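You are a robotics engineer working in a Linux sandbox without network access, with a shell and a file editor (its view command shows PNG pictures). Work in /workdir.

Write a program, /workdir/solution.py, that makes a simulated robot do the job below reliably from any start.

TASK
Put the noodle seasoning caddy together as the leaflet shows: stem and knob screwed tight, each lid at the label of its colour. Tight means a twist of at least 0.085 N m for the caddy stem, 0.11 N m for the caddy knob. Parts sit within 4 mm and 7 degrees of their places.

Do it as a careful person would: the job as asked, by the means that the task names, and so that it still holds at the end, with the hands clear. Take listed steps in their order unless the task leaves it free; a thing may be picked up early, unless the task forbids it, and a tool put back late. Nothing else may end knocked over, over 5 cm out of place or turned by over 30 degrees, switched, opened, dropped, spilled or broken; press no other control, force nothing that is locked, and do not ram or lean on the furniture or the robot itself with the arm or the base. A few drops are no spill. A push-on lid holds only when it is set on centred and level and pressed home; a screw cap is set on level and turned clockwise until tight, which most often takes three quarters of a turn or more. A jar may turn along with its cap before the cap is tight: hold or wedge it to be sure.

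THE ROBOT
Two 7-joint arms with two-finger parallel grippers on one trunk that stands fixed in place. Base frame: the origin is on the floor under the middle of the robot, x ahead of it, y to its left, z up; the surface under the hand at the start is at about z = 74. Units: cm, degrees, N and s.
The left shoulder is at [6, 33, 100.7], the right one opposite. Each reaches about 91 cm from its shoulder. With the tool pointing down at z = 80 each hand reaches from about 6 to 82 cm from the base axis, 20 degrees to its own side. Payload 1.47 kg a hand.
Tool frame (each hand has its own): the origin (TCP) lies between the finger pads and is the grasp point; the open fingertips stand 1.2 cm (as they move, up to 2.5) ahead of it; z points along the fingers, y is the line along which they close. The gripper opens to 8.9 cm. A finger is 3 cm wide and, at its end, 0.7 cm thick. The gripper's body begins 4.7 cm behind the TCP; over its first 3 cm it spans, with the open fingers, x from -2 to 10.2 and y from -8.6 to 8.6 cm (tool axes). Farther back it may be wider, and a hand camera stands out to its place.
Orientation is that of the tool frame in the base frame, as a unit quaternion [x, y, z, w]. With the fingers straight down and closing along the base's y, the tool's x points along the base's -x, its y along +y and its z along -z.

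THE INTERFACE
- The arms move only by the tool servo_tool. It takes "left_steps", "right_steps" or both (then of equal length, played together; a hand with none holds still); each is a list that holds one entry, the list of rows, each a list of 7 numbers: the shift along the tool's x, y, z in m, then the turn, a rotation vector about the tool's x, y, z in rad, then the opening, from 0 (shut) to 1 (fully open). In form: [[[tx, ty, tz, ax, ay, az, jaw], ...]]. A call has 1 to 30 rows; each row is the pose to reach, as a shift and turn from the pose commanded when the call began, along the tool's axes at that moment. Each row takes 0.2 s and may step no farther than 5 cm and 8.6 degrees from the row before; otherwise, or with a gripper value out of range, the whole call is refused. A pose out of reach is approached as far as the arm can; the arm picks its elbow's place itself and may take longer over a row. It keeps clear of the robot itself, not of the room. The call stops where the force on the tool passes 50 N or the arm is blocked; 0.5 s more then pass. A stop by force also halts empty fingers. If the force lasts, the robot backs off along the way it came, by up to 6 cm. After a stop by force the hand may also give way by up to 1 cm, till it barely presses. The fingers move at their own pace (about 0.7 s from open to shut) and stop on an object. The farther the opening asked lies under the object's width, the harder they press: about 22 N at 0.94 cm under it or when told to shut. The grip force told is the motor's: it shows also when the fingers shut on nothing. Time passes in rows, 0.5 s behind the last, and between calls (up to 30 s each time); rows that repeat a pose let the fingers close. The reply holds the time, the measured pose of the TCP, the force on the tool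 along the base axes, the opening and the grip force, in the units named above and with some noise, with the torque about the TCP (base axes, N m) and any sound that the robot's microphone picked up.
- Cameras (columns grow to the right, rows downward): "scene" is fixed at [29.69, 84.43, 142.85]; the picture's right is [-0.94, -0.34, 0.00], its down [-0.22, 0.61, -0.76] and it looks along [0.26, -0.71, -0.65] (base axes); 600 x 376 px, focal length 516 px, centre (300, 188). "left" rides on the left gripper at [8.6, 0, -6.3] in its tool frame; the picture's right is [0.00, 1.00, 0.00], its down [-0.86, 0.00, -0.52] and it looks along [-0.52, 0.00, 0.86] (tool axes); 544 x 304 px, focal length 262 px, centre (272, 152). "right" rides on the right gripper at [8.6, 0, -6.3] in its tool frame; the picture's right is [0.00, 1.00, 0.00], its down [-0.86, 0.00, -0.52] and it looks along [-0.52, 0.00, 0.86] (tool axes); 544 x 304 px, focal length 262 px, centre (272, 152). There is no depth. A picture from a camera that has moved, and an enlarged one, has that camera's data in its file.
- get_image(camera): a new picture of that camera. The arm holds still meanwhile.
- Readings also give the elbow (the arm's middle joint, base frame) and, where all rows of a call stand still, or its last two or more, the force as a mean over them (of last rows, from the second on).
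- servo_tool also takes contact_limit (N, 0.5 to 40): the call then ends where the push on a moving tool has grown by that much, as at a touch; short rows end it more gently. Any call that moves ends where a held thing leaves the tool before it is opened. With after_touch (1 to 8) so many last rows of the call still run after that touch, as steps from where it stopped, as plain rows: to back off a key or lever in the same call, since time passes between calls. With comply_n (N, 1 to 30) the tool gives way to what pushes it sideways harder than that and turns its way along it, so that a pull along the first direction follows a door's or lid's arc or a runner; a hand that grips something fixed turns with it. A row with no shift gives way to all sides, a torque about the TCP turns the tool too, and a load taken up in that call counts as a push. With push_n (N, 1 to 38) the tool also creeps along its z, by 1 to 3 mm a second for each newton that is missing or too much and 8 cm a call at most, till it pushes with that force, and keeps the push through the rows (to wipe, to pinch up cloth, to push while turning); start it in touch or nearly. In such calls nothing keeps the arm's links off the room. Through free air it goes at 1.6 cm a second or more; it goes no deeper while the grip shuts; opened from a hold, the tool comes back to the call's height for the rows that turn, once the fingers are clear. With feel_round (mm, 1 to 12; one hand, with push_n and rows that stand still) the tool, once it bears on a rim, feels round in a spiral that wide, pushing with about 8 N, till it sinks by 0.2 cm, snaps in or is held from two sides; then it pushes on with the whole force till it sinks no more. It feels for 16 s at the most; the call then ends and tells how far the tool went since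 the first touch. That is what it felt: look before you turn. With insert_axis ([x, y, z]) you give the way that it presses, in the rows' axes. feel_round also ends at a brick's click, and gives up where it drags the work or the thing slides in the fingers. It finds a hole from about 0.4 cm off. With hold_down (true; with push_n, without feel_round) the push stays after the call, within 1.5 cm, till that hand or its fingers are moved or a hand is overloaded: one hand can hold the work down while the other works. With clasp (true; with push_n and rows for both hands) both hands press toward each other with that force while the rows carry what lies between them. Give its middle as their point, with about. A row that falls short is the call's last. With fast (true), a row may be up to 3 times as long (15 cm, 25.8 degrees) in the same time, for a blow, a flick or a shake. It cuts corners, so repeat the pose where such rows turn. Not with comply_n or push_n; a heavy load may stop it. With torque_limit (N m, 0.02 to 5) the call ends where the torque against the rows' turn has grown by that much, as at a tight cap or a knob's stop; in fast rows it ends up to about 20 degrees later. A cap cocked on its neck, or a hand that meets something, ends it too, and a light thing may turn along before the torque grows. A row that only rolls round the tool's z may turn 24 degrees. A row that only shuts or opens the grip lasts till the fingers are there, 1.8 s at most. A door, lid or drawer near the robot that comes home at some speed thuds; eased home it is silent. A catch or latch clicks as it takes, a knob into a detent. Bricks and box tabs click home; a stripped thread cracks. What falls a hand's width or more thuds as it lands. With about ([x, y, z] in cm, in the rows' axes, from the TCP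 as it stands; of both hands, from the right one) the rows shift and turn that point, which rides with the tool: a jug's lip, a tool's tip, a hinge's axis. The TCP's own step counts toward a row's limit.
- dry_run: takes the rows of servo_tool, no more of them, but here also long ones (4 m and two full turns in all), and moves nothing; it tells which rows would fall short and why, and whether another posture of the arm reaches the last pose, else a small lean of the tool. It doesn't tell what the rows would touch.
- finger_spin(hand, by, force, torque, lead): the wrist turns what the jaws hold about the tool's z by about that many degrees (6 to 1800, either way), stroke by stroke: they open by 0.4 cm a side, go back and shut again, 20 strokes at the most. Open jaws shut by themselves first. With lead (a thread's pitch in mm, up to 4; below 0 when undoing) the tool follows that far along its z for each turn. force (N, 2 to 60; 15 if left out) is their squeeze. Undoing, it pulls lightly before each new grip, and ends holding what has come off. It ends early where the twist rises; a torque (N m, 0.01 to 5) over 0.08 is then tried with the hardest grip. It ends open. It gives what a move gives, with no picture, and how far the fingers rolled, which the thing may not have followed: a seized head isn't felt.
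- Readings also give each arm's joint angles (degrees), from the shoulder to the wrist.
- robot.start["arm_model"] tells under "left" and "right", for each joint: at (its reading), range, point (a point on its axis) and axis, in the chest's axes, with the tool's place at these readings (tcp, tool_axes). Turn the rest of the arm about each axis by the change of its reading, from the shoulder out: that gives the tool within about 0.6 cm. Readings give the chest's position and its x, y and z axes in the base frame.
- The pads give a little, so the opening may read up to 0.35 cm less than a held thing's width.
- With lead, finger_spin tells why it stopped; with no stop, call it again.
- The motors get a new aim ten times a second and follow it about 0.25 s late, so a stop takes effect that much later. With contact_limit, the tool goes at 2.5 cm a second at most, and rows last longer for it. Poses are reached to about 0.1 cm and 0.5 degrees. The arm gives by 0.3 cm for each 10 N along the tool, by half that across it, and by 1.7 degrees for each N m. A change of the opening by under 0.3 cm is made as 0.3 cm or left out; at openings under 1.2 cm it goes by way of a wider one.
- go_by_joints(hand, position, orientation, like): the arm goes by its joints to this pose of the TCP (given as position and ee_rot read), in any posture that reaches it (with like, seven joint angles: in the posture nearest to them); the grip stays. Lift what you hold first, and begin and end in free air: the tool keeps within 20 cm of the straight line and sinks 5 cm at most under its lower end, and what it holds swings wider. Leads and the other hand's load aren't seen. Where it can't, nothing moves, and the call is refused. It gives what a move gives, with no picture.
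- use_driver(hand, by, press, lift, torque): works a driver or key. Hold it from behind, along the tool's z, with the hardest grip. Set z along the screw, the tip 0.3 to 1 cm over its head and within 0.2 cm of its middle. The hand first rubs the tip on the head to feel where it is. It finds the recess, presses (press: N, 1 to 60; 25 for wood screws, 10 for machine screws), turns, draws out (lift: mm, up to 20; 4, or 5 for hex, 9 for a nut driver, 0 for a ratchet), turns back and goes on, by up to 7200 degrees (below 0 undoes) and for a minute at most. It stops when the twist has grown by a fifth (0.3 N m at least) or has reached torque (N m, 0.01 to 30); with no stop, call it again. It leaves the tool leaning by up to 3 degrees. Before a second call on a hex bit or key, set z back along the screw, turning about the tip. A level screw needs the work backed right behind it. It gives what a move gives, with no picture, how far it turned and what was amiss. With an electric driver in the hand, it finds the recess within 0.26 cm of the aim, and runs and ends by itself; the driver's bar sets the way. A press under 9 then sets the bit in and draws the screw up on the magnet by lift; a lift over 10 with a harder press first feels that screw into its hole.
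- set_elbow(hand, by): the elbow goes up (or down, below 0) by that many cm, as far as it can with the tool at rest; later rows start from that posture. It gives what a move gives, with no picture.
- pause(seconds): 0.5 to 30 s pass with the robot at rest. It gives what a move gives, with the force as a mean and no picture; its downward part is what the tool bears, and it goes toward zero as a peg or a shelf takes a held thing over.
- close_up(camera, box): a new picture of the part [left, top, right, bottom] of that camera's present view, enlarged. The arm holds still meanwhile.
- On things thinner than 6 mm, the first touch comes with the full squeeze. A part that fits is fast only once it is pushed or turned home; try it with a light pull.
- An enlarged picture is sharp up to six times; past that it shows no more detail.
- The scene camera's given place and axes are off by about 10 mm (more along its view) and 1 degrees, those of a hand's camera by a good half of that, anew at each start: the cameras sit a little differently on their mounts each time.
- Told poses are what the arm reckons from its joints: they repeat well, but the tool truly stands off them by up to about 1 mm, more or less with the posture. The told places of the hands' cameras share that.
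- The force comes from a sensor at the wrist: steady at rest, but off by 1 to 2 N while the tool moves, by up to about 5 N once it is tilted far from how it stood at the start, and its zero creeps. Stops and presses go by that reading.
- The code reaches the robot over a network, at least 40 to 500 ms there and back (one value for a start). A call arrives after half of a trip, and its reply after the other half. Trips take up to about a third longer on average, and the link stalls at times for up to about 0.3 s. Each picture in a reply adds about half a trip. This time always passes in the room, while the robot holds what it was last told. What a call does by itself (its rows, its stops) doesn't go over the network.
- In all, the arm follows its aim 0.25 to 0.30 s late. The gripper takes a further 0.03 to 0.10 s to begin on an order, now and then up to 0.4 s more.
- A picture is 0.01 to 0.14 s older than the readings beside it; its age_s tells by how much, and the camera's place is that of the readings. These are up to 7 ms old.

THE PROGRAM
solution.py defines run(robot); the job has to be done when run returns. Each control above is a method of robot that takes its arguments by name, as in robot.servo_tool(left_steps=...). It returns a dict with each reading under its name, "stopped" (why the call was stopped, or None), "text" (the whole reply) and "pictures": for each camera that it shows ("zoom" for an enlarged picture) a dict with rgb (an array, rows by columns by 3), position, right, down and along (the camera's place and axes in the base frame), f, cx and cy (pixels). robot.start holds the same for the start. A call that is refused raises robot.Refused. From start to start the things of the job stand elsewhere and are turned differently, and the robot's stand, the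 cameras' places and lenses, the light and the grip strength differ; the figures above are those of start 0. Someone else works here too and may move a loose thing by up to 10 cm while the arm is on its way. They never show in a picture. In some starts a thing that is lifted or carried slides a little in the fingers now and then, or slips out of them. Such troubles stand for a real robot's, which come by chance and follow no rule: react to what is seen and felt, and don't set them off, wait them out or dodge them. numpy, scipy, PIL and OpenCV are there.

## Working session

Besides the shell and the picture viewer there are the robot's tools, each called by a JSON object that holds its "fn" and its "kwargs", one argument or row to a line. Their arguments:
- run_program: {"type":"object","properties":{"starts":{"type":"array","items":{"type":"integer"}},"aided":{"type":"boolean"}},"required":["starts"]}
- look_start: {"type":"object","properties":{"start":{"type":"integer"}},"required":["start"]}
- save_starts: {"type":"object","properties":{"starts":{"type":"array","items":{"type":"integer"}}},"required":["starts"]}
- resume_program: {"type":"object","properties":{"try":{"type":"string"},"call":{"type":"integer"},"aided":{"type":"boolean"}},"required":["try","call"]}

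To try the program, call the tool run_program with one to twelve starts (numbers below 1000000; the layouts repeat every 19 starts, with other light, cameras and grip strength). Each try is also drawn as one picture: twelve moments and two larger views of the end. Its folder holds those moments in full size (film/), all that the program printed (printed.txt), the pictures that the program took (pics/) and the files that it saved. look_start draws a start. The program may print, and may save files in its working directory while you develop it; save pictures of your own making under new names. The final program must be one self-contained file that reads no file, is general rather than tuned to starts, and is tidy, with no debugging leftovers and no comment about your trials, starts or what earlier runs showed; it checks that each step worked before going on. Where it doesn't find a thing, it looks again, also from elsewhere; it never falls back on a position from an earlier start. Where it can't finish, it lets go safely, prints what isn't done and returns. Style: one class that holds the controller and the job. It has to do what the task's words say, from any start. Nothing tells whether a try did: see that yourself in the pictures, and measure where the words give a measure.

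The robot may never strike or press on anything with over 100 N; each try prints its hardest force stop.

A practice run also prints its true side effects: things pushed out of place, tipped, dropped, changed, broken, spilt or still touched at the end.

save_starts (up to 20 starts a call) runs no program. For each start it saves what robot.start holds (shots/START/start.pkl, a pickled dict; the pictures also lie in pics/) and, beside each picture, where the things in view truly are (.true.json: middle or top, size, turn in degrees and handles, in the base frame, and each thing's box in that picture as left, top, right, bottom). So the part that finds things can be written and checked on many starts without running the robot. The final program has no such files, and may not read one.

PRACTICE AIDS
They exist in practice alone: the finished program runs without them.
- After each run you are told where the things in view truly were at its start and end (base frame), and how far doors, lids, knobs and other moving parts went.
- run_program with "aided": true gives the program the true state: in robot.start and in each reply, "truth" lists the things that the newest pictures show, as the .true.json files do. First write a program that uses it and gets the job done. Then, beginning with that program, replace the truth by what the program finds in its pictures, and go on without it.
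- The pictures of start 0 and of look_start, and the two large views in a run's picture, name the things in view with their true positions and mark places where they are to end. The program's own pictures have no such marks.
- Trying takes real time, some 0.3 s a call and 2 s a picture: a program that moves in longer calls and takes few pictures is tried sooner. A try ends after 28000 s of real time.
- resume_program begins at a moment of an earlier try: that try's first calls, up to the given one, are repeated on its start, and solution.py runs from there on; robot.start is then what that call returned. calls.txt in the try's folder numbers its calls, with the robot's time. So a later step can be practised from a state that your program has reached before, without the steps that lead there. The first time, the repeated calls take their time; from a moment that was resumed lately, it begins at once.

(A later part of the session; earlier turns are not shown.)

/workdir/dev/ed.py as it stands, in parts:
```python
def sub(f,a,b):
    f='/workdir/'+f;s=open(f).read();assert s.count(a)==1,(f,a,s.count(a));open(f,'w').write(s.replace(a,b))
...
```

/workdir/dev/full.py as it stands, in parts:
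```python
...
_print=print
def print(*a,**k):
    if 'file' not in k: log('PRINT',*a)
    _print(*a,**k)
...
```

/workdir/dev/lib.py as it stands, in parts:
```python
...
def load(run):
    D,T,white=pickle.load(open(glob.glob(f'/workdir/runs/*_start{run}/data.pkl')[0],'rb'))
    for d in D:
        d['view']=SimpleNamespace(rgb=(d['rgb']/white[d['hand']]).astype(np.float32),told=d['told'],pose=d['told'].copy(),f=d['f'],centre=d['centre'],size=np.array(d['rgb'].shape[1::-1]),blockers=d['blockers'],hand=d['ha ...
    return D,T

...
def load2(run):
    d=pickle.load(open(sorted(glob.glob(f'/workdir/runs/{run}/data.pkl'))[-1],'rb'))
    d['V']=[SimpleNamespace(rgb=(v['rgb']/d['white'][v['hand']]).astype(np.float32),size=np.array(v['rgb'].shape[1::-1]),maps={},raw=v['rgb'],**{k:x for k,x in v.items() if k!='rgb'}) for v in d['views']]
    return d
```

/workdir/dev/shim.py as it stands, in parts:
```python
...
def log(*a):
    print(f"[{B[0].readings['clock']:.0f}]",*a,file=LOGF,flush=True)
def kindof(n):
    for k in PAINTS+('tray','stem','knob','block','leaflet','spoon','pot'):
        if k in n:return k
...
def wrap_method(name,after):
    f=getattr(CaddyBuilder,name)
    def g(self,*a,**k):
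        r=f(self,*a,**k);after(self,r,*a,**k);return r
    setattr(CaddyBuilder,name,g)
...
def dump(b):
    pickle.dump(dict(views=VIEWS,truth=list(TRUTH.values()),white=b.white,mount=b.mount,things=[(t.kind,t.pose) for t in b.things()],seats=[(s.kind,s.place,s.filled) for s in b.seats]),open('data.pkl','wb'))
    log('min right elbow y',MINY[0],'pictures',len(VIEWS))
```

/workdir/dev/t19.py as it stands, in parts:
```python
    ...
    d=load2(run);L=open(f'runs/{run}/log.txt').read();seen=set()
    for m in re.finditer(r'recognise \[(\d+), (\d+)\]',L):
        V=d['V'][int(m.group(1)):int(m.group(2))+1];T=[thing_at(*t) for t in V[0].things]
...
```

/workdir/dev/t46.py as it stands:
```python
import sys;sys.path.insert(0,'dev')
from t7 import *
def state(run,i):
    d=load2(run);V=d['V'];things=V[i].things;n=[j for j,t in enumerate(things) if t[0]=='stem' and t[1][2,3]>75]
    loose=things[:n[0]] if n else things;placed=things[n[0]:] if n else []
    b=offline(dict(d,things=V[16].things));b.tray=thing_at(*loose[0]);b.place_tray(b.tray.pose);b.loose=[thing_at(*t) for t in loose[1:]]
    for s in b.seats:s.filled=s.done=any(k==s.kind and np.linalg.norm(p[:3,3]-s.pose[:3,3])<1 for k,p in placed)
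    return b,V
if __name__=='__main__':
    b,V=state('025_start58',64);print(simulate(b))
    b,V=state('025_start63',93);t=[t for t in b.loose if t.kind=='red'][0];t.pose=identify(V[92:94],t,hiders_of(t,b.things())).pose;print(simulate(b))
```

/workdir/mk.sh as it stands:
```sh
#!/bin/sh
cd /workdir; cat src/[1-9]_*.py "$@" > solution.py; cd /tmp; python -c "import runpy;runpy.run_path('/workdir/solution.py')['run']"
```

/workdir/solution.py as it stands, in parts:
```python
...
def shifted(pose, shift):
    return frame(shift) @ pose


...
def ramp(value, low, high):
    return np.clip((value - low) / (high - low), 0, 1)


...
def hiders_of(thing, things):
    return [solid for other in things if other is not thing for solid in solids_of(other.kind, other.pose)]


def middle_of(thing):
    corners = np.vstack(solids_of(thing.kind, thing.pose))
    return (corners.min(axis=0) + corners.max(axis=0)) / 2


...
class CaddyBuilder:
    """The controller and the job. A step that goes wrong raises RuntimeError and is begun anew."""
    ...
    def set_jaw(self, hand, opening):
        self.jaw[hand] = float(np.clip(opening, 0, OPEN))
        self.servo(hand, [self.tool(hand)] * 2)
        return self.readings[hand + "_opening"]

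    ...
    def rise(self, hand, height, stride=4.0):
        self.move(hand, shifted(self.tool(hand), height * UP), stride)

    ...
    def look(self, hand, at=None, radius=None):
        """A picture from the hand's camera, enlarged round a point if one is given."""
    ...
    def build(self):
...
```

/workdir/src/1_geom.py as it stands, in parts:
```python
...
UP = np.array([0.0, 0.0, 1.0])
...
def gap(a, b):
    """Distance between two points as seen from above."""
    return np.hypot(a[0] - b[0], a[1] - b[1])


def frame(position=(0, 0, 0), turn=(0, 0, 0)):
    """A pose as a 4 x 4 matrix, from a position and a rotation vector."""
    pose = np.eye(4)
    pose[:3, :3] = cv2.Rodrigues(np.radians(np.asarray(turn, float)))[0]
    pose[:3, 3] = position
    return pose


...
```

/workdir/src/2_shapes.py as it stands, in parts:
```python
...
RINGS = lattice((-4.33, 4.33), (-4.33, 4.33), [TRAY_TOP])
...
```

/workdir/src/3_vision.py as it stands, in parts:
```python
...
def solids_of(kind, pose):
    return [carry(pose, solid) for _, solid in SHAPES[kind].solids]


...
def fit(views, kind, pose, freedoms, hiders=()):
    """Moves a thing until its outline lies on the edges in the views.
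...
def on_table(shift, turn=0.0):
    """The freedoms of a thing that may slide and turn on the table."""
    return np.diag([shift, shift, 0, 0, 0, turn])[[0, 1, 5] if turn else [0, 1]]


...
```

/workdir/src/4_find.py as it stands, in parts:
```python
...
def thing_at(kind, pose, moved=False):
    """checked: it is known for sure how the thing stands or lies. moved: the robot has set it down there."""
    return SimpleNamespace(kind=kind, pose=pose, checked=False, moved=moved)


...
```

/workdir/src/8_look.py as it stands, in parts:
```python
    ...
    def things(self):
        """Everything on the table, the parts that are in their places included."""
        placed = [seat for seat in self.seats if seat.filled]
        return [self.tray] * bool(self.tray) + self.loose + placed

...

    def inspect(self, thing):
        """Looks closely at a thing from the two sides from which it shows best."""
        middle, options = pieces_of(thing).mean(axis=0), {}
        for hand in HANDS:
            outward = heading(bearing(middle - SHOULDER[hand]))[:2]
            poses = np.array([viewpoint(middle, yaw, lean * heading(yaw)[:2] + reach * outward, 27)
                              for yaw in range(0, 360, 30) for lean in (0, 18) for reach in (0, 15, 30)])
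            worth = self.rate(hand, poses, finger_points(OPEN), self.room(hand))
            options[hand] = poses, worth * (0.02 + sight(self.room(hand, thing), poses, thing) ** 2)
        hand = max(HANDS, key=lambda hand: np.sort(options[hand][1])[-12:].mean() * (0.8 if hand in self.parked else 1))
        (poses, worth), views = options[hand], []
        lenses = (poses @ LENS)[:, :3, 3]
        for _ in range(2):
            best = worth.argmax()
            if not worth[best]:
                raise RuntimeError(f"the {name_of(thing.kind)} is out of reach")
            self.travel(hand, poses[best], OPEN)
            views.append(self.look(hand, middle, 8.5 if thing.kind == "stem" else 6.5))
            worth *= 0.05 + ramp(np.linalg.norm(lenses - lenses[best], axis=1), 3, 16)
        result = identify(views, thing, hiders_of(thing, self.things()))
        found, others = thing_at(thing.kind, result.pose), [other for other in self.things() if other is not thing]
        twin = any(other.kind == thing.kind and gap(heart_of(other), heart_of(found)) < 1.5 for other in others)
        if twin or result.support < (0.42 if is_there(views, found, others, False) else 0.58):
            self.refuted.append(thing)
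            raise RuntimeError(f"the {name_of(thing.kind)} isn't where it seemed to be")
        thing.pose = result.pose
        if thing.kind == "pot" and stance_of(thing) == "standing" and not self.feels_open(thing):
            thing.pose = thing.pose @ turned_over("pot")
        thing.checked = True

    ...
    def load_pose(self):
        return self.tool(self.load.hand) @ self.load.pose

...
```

View /workdir/v/a.png

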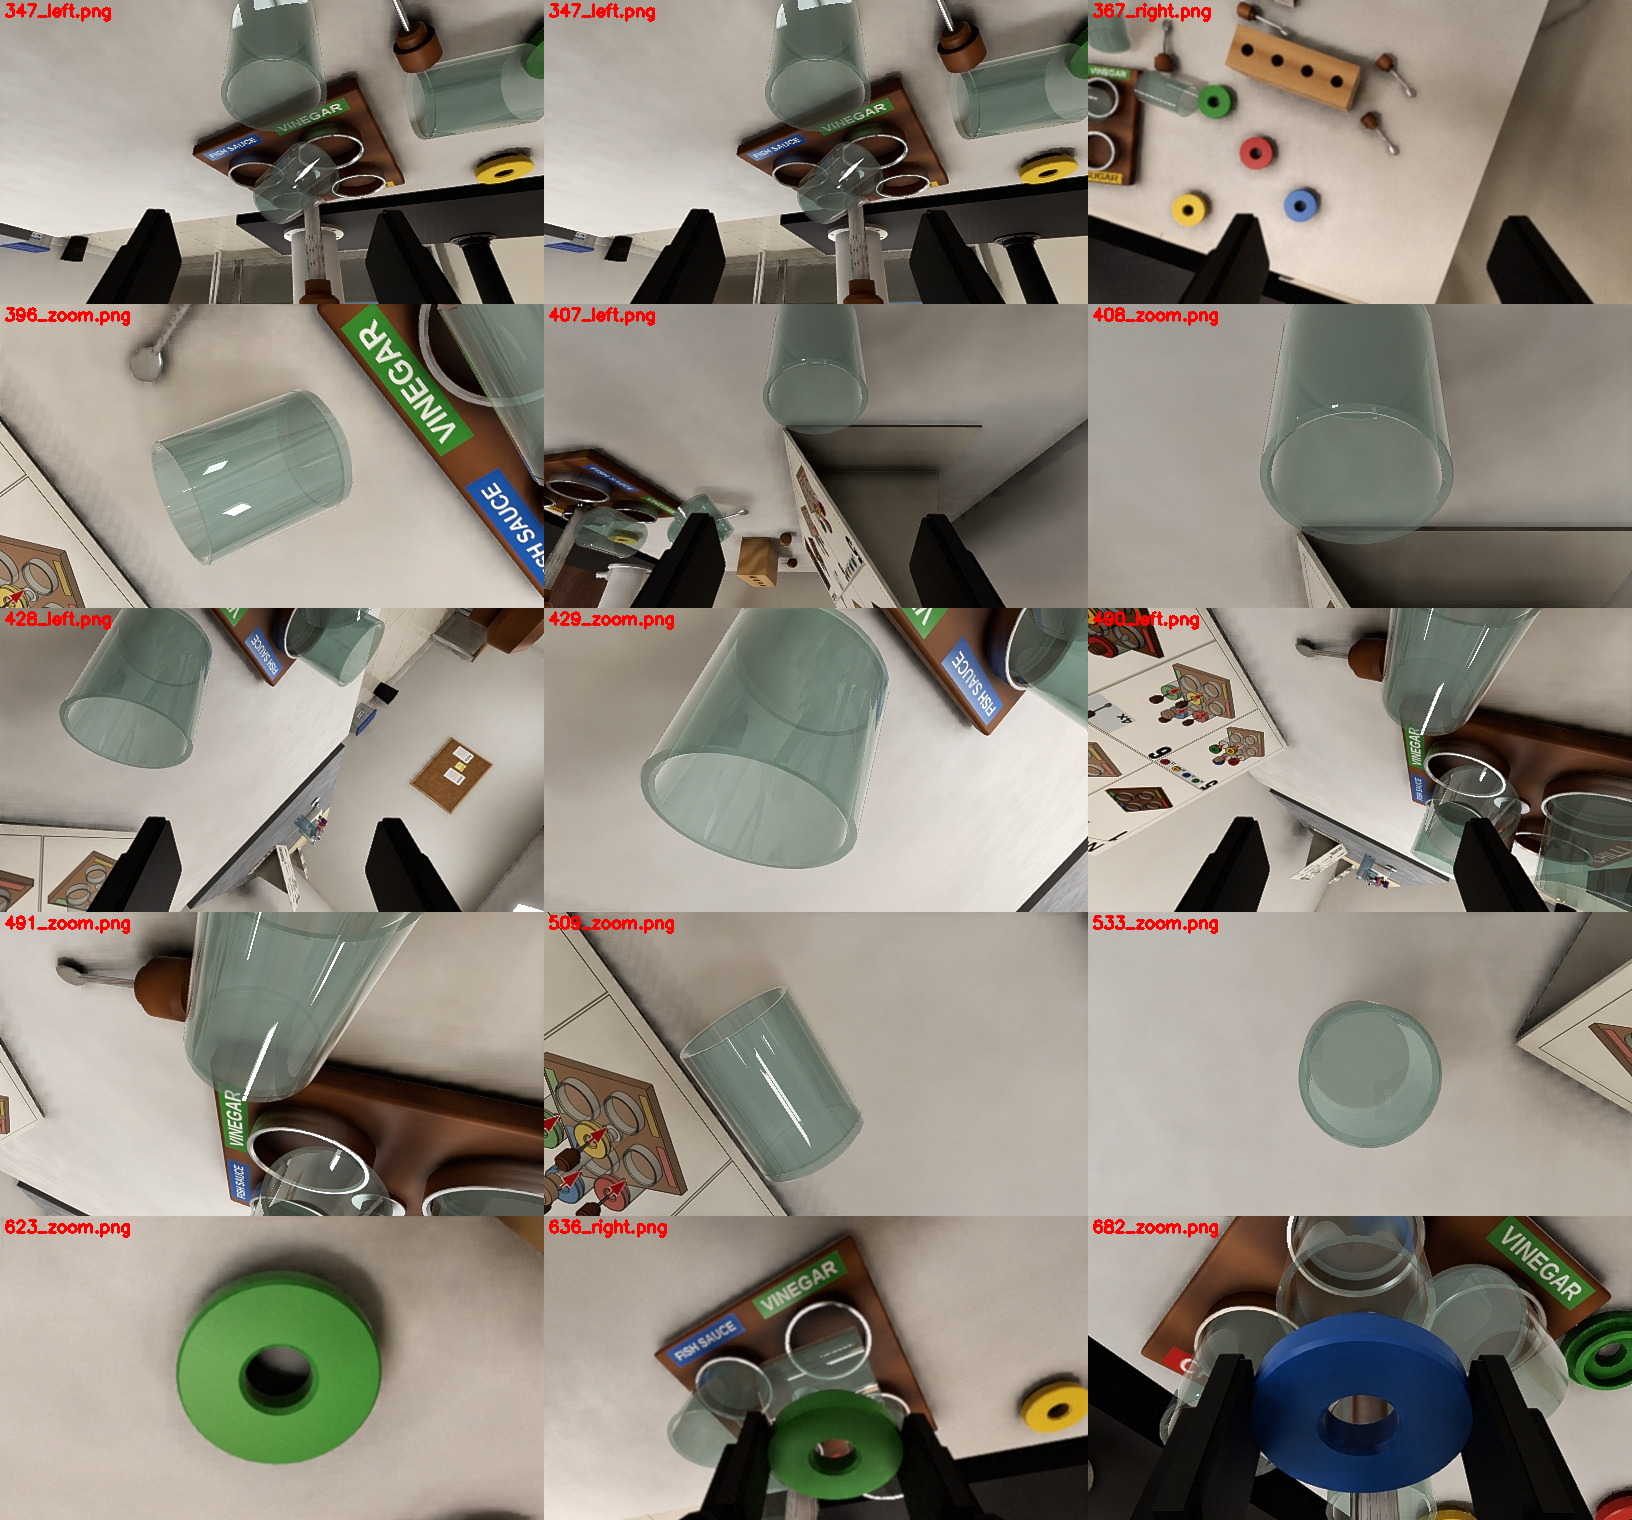

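```bash
cd /workdir && cat dev/lib.py dev/mkres.py dev/res.py dev/t45.py dev/ed.py | cut -c1-220; python - <<'E'
import pickle
d=pickle.load(open('/workdir/runs/029_start87/data.pkl','rb'))
v=d['views'][60];print({k:type(x) for k,x in v.items()});print(v['truth'][:2])
E
```

```text
import glob,pickle,sys,json
import numpy as np
np.set_printoptions(precision=2,suppress=True,linewidth=150)
for f in sorted(glob.glob('/workdir/src/[1-6]_*.py')): exec(compile(open(f).read(),f,'exec'))
def grid(ims,cols,out='/workdir/v/a.png'):
    h=max(i.shape[0] for i in ims);w=max(i.shape[1] for i in ims)
    ims=[np.pad(i,((0,h-i.shape[0]),(0,w-i.shape[1]),(0,0))) for i in ims]
    while len(ims)%cols:ims.append(ims[0]*0)
    cv2.imwrite(out,np.vstack([np.hstack(ims[i:i+cols]) for i in range(0,len(ims),cols)]))
def draw(view,items,scale=1,im=None):
    if im is None: im=(np.clip(view.rgb*.75,0,1)[...,::-1]*255).astype(np.uint8).copy()
    im=cv2.resize(im,None,fx=scale,fy=scale,interpolation=cv2.INTER_CUBIC)
    for kind,pose in items:
        for p,n,c in outline(view,kind,pose,cover(view,view.blockers)):
            for u in (project(view,carry(pose,p))+.5)*scale-.5: cv2.circle(im,tuple(np.round(u*8).astype(int)),5,(255,0,255),-1,cv2.LINE_AA,3)
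    return im
def load(run):
    D,T,white=pickle.load(open(glob.glob(f'/workdir/runs/*_start{run}/data.pkl')[0],'rb'))
    for d in D:
        d['view']=SimpleNamespace(rgb=(d['rgb']/white[d['hand']]).astype(np.float32),told=d['told'],pose=d['told'].copy(),f=d['f'],centre=d['centre'],size=np.array(d['rgb'].shape[1::-1]),blockers=d['blockers'],hand=d['ha
    return D,T

def kindof(n):
    for k in PAINTS+('tray','stem','knob','block','leaflet','spoon','pot'):
        if k in n:return k
def load2(run):
    d=pickle.load(open(sorted(glob.glob(f'/workdir/runs/{run}/data.pkl'))[-1],'rb'))
    d['V']=[SimpleNamespace(rgb=(v['rgb']/d['white'][v['hand']]).astype(np.float32),size=np.array(v['rgb'].shape[1::-1]),maps={},raw=v['rgb'],**{k:x for k,x in v.items() if k!='rgb'}) for v in d['views']]
    return d
import sys;sys.path.insert(0,'dev')
from t46 import *
b,V=state(sys.argv[1],int(sys.argv[2]));d=load2(sys.argv[1])
S=dict(mount={h:m.tolist() for h,m in d['mount'].items()},white={h:m.tolist() for h,m in d['white'].items()},tray=b.tray.pose.tolist(),
 seats=[(s.kind,s.place.tolist(),s.filled) for s in b.seats],first=[(k,p.tolist()) for k,p in V[16].things])
open('dev/res.py','w').write('STATE='+repr(S)+'''
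def run(robot):
    P={h:robot.get_image(camera=h)['pictures'][h] for h in HANDS}
    robot.start['pictures']=P
    b=B[0]=CaddyBuilder(robot);b.calibrated=True;b.setbacks=12
    for h in HANDS:b.mount[h]=np.array(STATE['mount'][h]);b.white[h]=np.array(STATE['white'][h]);b.jaw[h]=b.readings[h+'_opening']
    b.tray=thing_at('tray',np.array(STATE['tray']))
    for k,p,f in STATE['seats']:
        p=np.array(p);below=[s for s in b.seats if gap(s.place[:,3],p[:,3])<1]
        b.seats.append(SimpleNamespace(kind=k,place=p,filled=f,done=f,base=below[-1] if below else None,turned=0))
    b.place_tray(b.tray.pose);b.beyond_parts=outside([middle_of(thing_at(k,np.array(p))) for k,p in STATE['first']])
    try: b.build()
    except Exception: log(traceback.format_exc());_print('CRASH')
    dump(b)
''')
STATE={'mount': {'left': [[0.9999992881132296, -0.0010899824366594987, -0.00048550110385147386, -0.0185355182423393], [0.0010888570236836335, 0.9999967338060076, -0.0023123078728243887, -0.8706717651775211], [0.000488019
def run(robot):
    P={h:robot.get_image(camera=h)['pictures'][h] for h in HANDS}
    robot.start['pictures']=P
    b=B[0]=CaddyBuilder(robot);b.calibrated=True;b.setbacks=12
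    for h in HANDS:b.mount[h]=np.array(STATE['mount'][h]);b.white[h]=np.array(STATE['white'][h]);b.jaw[h]=b.readings[h+'_opening']
    b.tray=thing_at('tray',np.array(STATE['tray']))
    for k,p,f in STATE['seats']:
        p=np.array(p);below=[s for s in b.seats if gap(s.place[:,3],p[:,3])<1]
        b.seats.append(SimpleNamespace(kind=k,place=p,filled=f,done=f,base=below[-1] if below else None,turned=0))
    b.place_tray(b.tray.pose);b.beyond_parts=outside([middle_of(thing_at(k,np.array(p))) for k,p in STATE['first']])
    try: b.build()
    except Exception: log(traceback.format_exc());_print('CRASH')
    dump(b)
import sys,re,time;sys.path.insert(0,'dev')
from lib import *
ims=[]
for a in sys.argv[1:]:
    r,i,kind=a.split(':');d=load2(r);i=int(i);V=d['V'][i-1:i+1]
    things=[thing_at(*t) for t in V[0].things];v=V[0]
    th=min((t for t in things if t.kind==kind),key=lambda t:np.linalg.norm(project(v,pieces_of(t).mean(0))-v.size/2))
    t0=time.time();res=identify(V,th,hiders_of(th,things))
    print(a,th.pose[:3,3],'->',res.pose[:3,3],res.pose[:3,2],'heart',heart_of(thing_at(kind,res.pose)),f'{res.support:.2f}',round(time.time()-t0,1),[(t['centre'],t.get('tilt')) for t in (V[0].truth or []) if kindof(t['na
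    ims+=[cv2.resize(draw(v,[(kind,res.pose)],im=v.raw[...,::-1].copy()),(544,304)) for v in V]
grid(ims,2)
def sub(f,a,b):
    f='/workdir/'+f;s=open(f).read();assert s.count(a)==1,(f,a,s.count(a));open(f,'w').write(s.replace(a,b))
def between(f,a,b,new):
    f='/workdir/'+f;s=open(f).read();assert s.count(a)==1,(f,a,s.count(a));i=s.index(a);j=s.index(b,i+1) if b else len(s);open(f,'w').write(s[:i]+new+s[j:])
{'hand': <class 'str'>, 'rgb': <class 'numpy.ndarray'>, 'told': <class 'numpy.ndarray'>, 'pose': <class 'numpy.ndarray'>, 'f': <class 'float'>, 'centre': <class 'numpy.ndarray'>, 'blockers': <class 'list'>, 'tool': <class 'numpy.ndarray'>, 'clock': <class 'float'>, 'zoom': <class 'bool'>, 'truth': <class 'list'>, 'things': <class 'list'>, 'load': <class 'tuple'>}
[{'name': 'caddy tray', 'centre': [54.1, 28.1, 75.5], 'size': [18.0, 19.6, 3.0], 'yaw': -6.0, 'tilt': 0, 'foot_top_z': [74.0, 77.0]}, {'name': 'seasoning pot', 'centre': [67.1, 44.8, 77.4], 'size': [5.4, 5.4, 6.8], 'yaw': -118.0, 'tilt': 0, 'foot_top_z': [74.0, 80.8]}]
```

```bash
cd /workdir && cat > dev/t51.py <<'E'
import sys,re,os;sys.path.insert(0,'dev')
from lib import *
R={0:[],1:[]}
for f in sorted(glob.glob('runs/02[589]_*/data.pkl')):
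    run=f.split('/')[1];d=load2(run);V=d['V']
    for l in open(f.replace('data.pkl','log.txt')):
        m=re.search(r'recognise \[(\d+), (\d+)\]',l)
        if not m or int(m[1])<20:continue
        a=int(m[1]);views=V[a:a+8]
        nxt=V[min(a+8,len(V)-1)];things=[thing_at(*t) for t in nxt.things];tray=things[0]
        T=[t for v in views for t in v.truth or []]
        out=[]
        for ring in RINGS:
            pose=tray.pose@frame(ring);c=pose[:3,3]+3.4*UP
            if any('lid' in t['name'] and gap(t['centre'],c)<1 for t in T):continue
            lab=any('seasoning pot' in t['name'] and np.linalg.norm(t['centre']-c)<0.6 for t in T)
            hid=[s for t in things if t.kind!='tray' and not (t.kind=='pot' and gap(t.pose[:,3],c)<1) for s in solids_of(t.kind,t.pose)]
            r=fit(views,'pot',pose,on_table(0.05),hid)
            R[int(lab)].append((round(r.support,2),round(r.proof,2),run,a))
for k in R:
    s=np.array([x[:2] for x in R[k]]);print(k,len(s),np.percentile(s,[0,5,50,95,100],axis=0).T)
print(sorted(R[0])[-5:],sorted(R[1])[:5])
E
time python dev/t51.py
```

```text
0 67 [[0.36 0.38 0.46 0.54 0.55]
 [0.21 0.24 0.31 0.38 0.42]]
1 71 [[0.57 0.6  0.67 0.72 0.76]
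 [0.33 0.41 0.45 0.5  0.53]]
[(np.float64(0.53), np.float64(0.38), '025_start58', 80), (np.float64(0.54), np.float64(0.38), '025_start58', 168), (np.float64(0.54), np.float64(0.39), '025_start58', 152), (np.float64(0.54), np.float64(0.42), '029_start81', 42), (np.float64(0.55), np.float64(0.4), '025_start62', 50)] [(np.float64(0.57), np.float64(0.33), '028_start73', 65), (np.float64(0.58), np.float64(0.35), '028_start73', 65), (np.float64(0.6), np.float64(0.37), '029_start78', 62), (np.float64(0.6), np.float64(0.44), '025_start58', 64), (np.float64(0.61), np.float64(0.44), '025_start58', 96)]
real	0m28.099s
user	0m26.894s
sys	0m3.712s
```

```bash
cd /workdir && cp solution.py dev/final_0930.py && rm -rf src_bak_0930 && cp -r src src_bak_0930 && python - <<'E'
import sys;sys.path.insert(0,'dev')
from ed import *
sub('src/8_look.py','''    def inspect(self, thing):
        """Looks closely at a thing from the two sides from which it shows best."""
''','''    def close_views(self, thing, radius, count):
        """So many enlarged pictures of a thing, from the sides from which it shows best."""
''')
sub('src/8_look.py','''        for _ in range(2):
            best = worth.argmax()''','''        for _ in range(count):
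            best = worth.argmax()''')
sub('src/8_look.py','''middle, 8.5 if thing.kind == "stem" else 6.5))
            worth *= 0.05 + ramp(np.linalg.norm(lenses - lenses[best], axis=1), 3, 16)
''','''middle, radius))
            worth *= 0.05 + ramp(np.linalg.norm(lenses - lenses[best], axis=1), 3, 16)
        return views

    def inspect(self, thing):
        """Makes sure how a part rests."""
        views = self.close_views(thing, 8.5 if thing.kind == "stem" else 6.5, 2)
''')
E
cat > dev/provoke.py <<'E'


# ---- dev: lets parts go over the caddy
class Enough(Exception):pass
PROV=dict(on=False,n=0,rng=None,first=None)
FIRSTS=[0,1,2,3,4,5,6,7,8,10,11,2,5,6,10,3,12,4,9]
_aim=CaddyBuilder.aim;_servo=CaddyBuilder.servo
def want_drop(self,seat):
    return sum(s.done for s in self.seats)>=PROV['first']
def after_drop(self,kind):
    ghost=thing_at('knob',shifted(self.tray.pose,14*UP));ghost.pose=shifted(ghost.pose,-10*UP)
    _s=globals()['sight'];globals()['sight']=lambda sky,poses,thing:np.ones(len(poses))
    try:vs=self.close_views(ghost,13,4)
    finally:globals()['sight']=_s
    log('SAMPLE',kind,vs[0].n,[(t['centre'],t['tilt']) for t in self.readings['truth'] if kindof(t['name'])==kind and gap(t['centre'],self.tray.pose[:,3])<16])
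    if PROV['n']>=4:raise Enough
def aim(self,seat,lift):
    PROV['on']=want_drop(self,seat);PROV['R']=PROV['rng'].uniform(3,11);PROV['h']=PROV['rng'].uniform(0,8)
    PROV['seat']=seat;PROV['lift']=lift
    try:return _aim(self,seat,lift)
    finally:PROV['on']=False
def servo(self,hand,poses,**k):
    if PROV['on'] and self.load:
        P=np.array(poses);L=P@self.load.pose;s=PROV['seat'].pose
        hit=[i for i,l in enumerate(L) if gap(l[:,3],self.tray.pose[:,3])<PROV['R'] or gap(l[:,3],s[:,3])<0.5 and l[2,3]<s[2,3]+PROV['lift']+2.7+PROV['h']]
        if hit:
            PROV['on']=False;PROV['n']+=1;i=hit[0];load=self.load
            _servo(self,hand,P[:i+1],**k);log('PRINT PROVOKED',load.kind,'at',self.load_pose()[:3,3],'tray',self.tray.pose[:2,3])
            self.lost=thing_at(load.kind,self.load_pose())
            self.load=None;self.set_jaw(hand,load.way.width+1.5);self.rise(hand,3)
            after_drop(self,load.kind)
            raise RuntimeError('provoked drop')
    return _servo(self,hand,poses,**k)
CaddyBuilder.aim=aim;CaddyBuilder.servo=servo
def _co(self,r,p):
    if p.seat and p.seat.kind=='pot' and p.seat.done:
        v=self.look(p.hand,middle_of(p.seat),6);f=fit([v],'pot',p.seat.pose,on_table(.1),hiders_of(p.seat,self.things()[1:]))
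        log('POTCHECK',v.n,round(f.support,2),round(f.proof,2))
wrap_method('carry_out',_co)
def _fi(self,seat):
    if seat.kind=='pot' and not want_drop(self,seat):pass
_att=CaddyBuilder.attempt
def attempt(self,*a):
    if self.setbacks-PROV['n']>=3:raise Enough
    return _att(self,*a)
CaddyBuilder.attempt=attempt
def run(robot):
    b=B[0]=CaddyBuilder(robot)
    seed=int(abs(np.array(robot.start['pictures']['scene']['position'])).sum()*1000)
    PROV['rng']=np.random.default_rng(seed)
    tr=[t['centre'] for t in robot.start['truth']]
    PROV['first']=FIRSTS[seed%len(FIRSTS)];log('PRINT first',PROV['first'])
    try: b.build()
    except Enough: pass
    except Exception: log(traceback.format_exc());_print('CRASH')
    dump(b)
E
./mk.sh dev/shim.py dev/full.py dev/provoke.py
```

```text
(no output)
```

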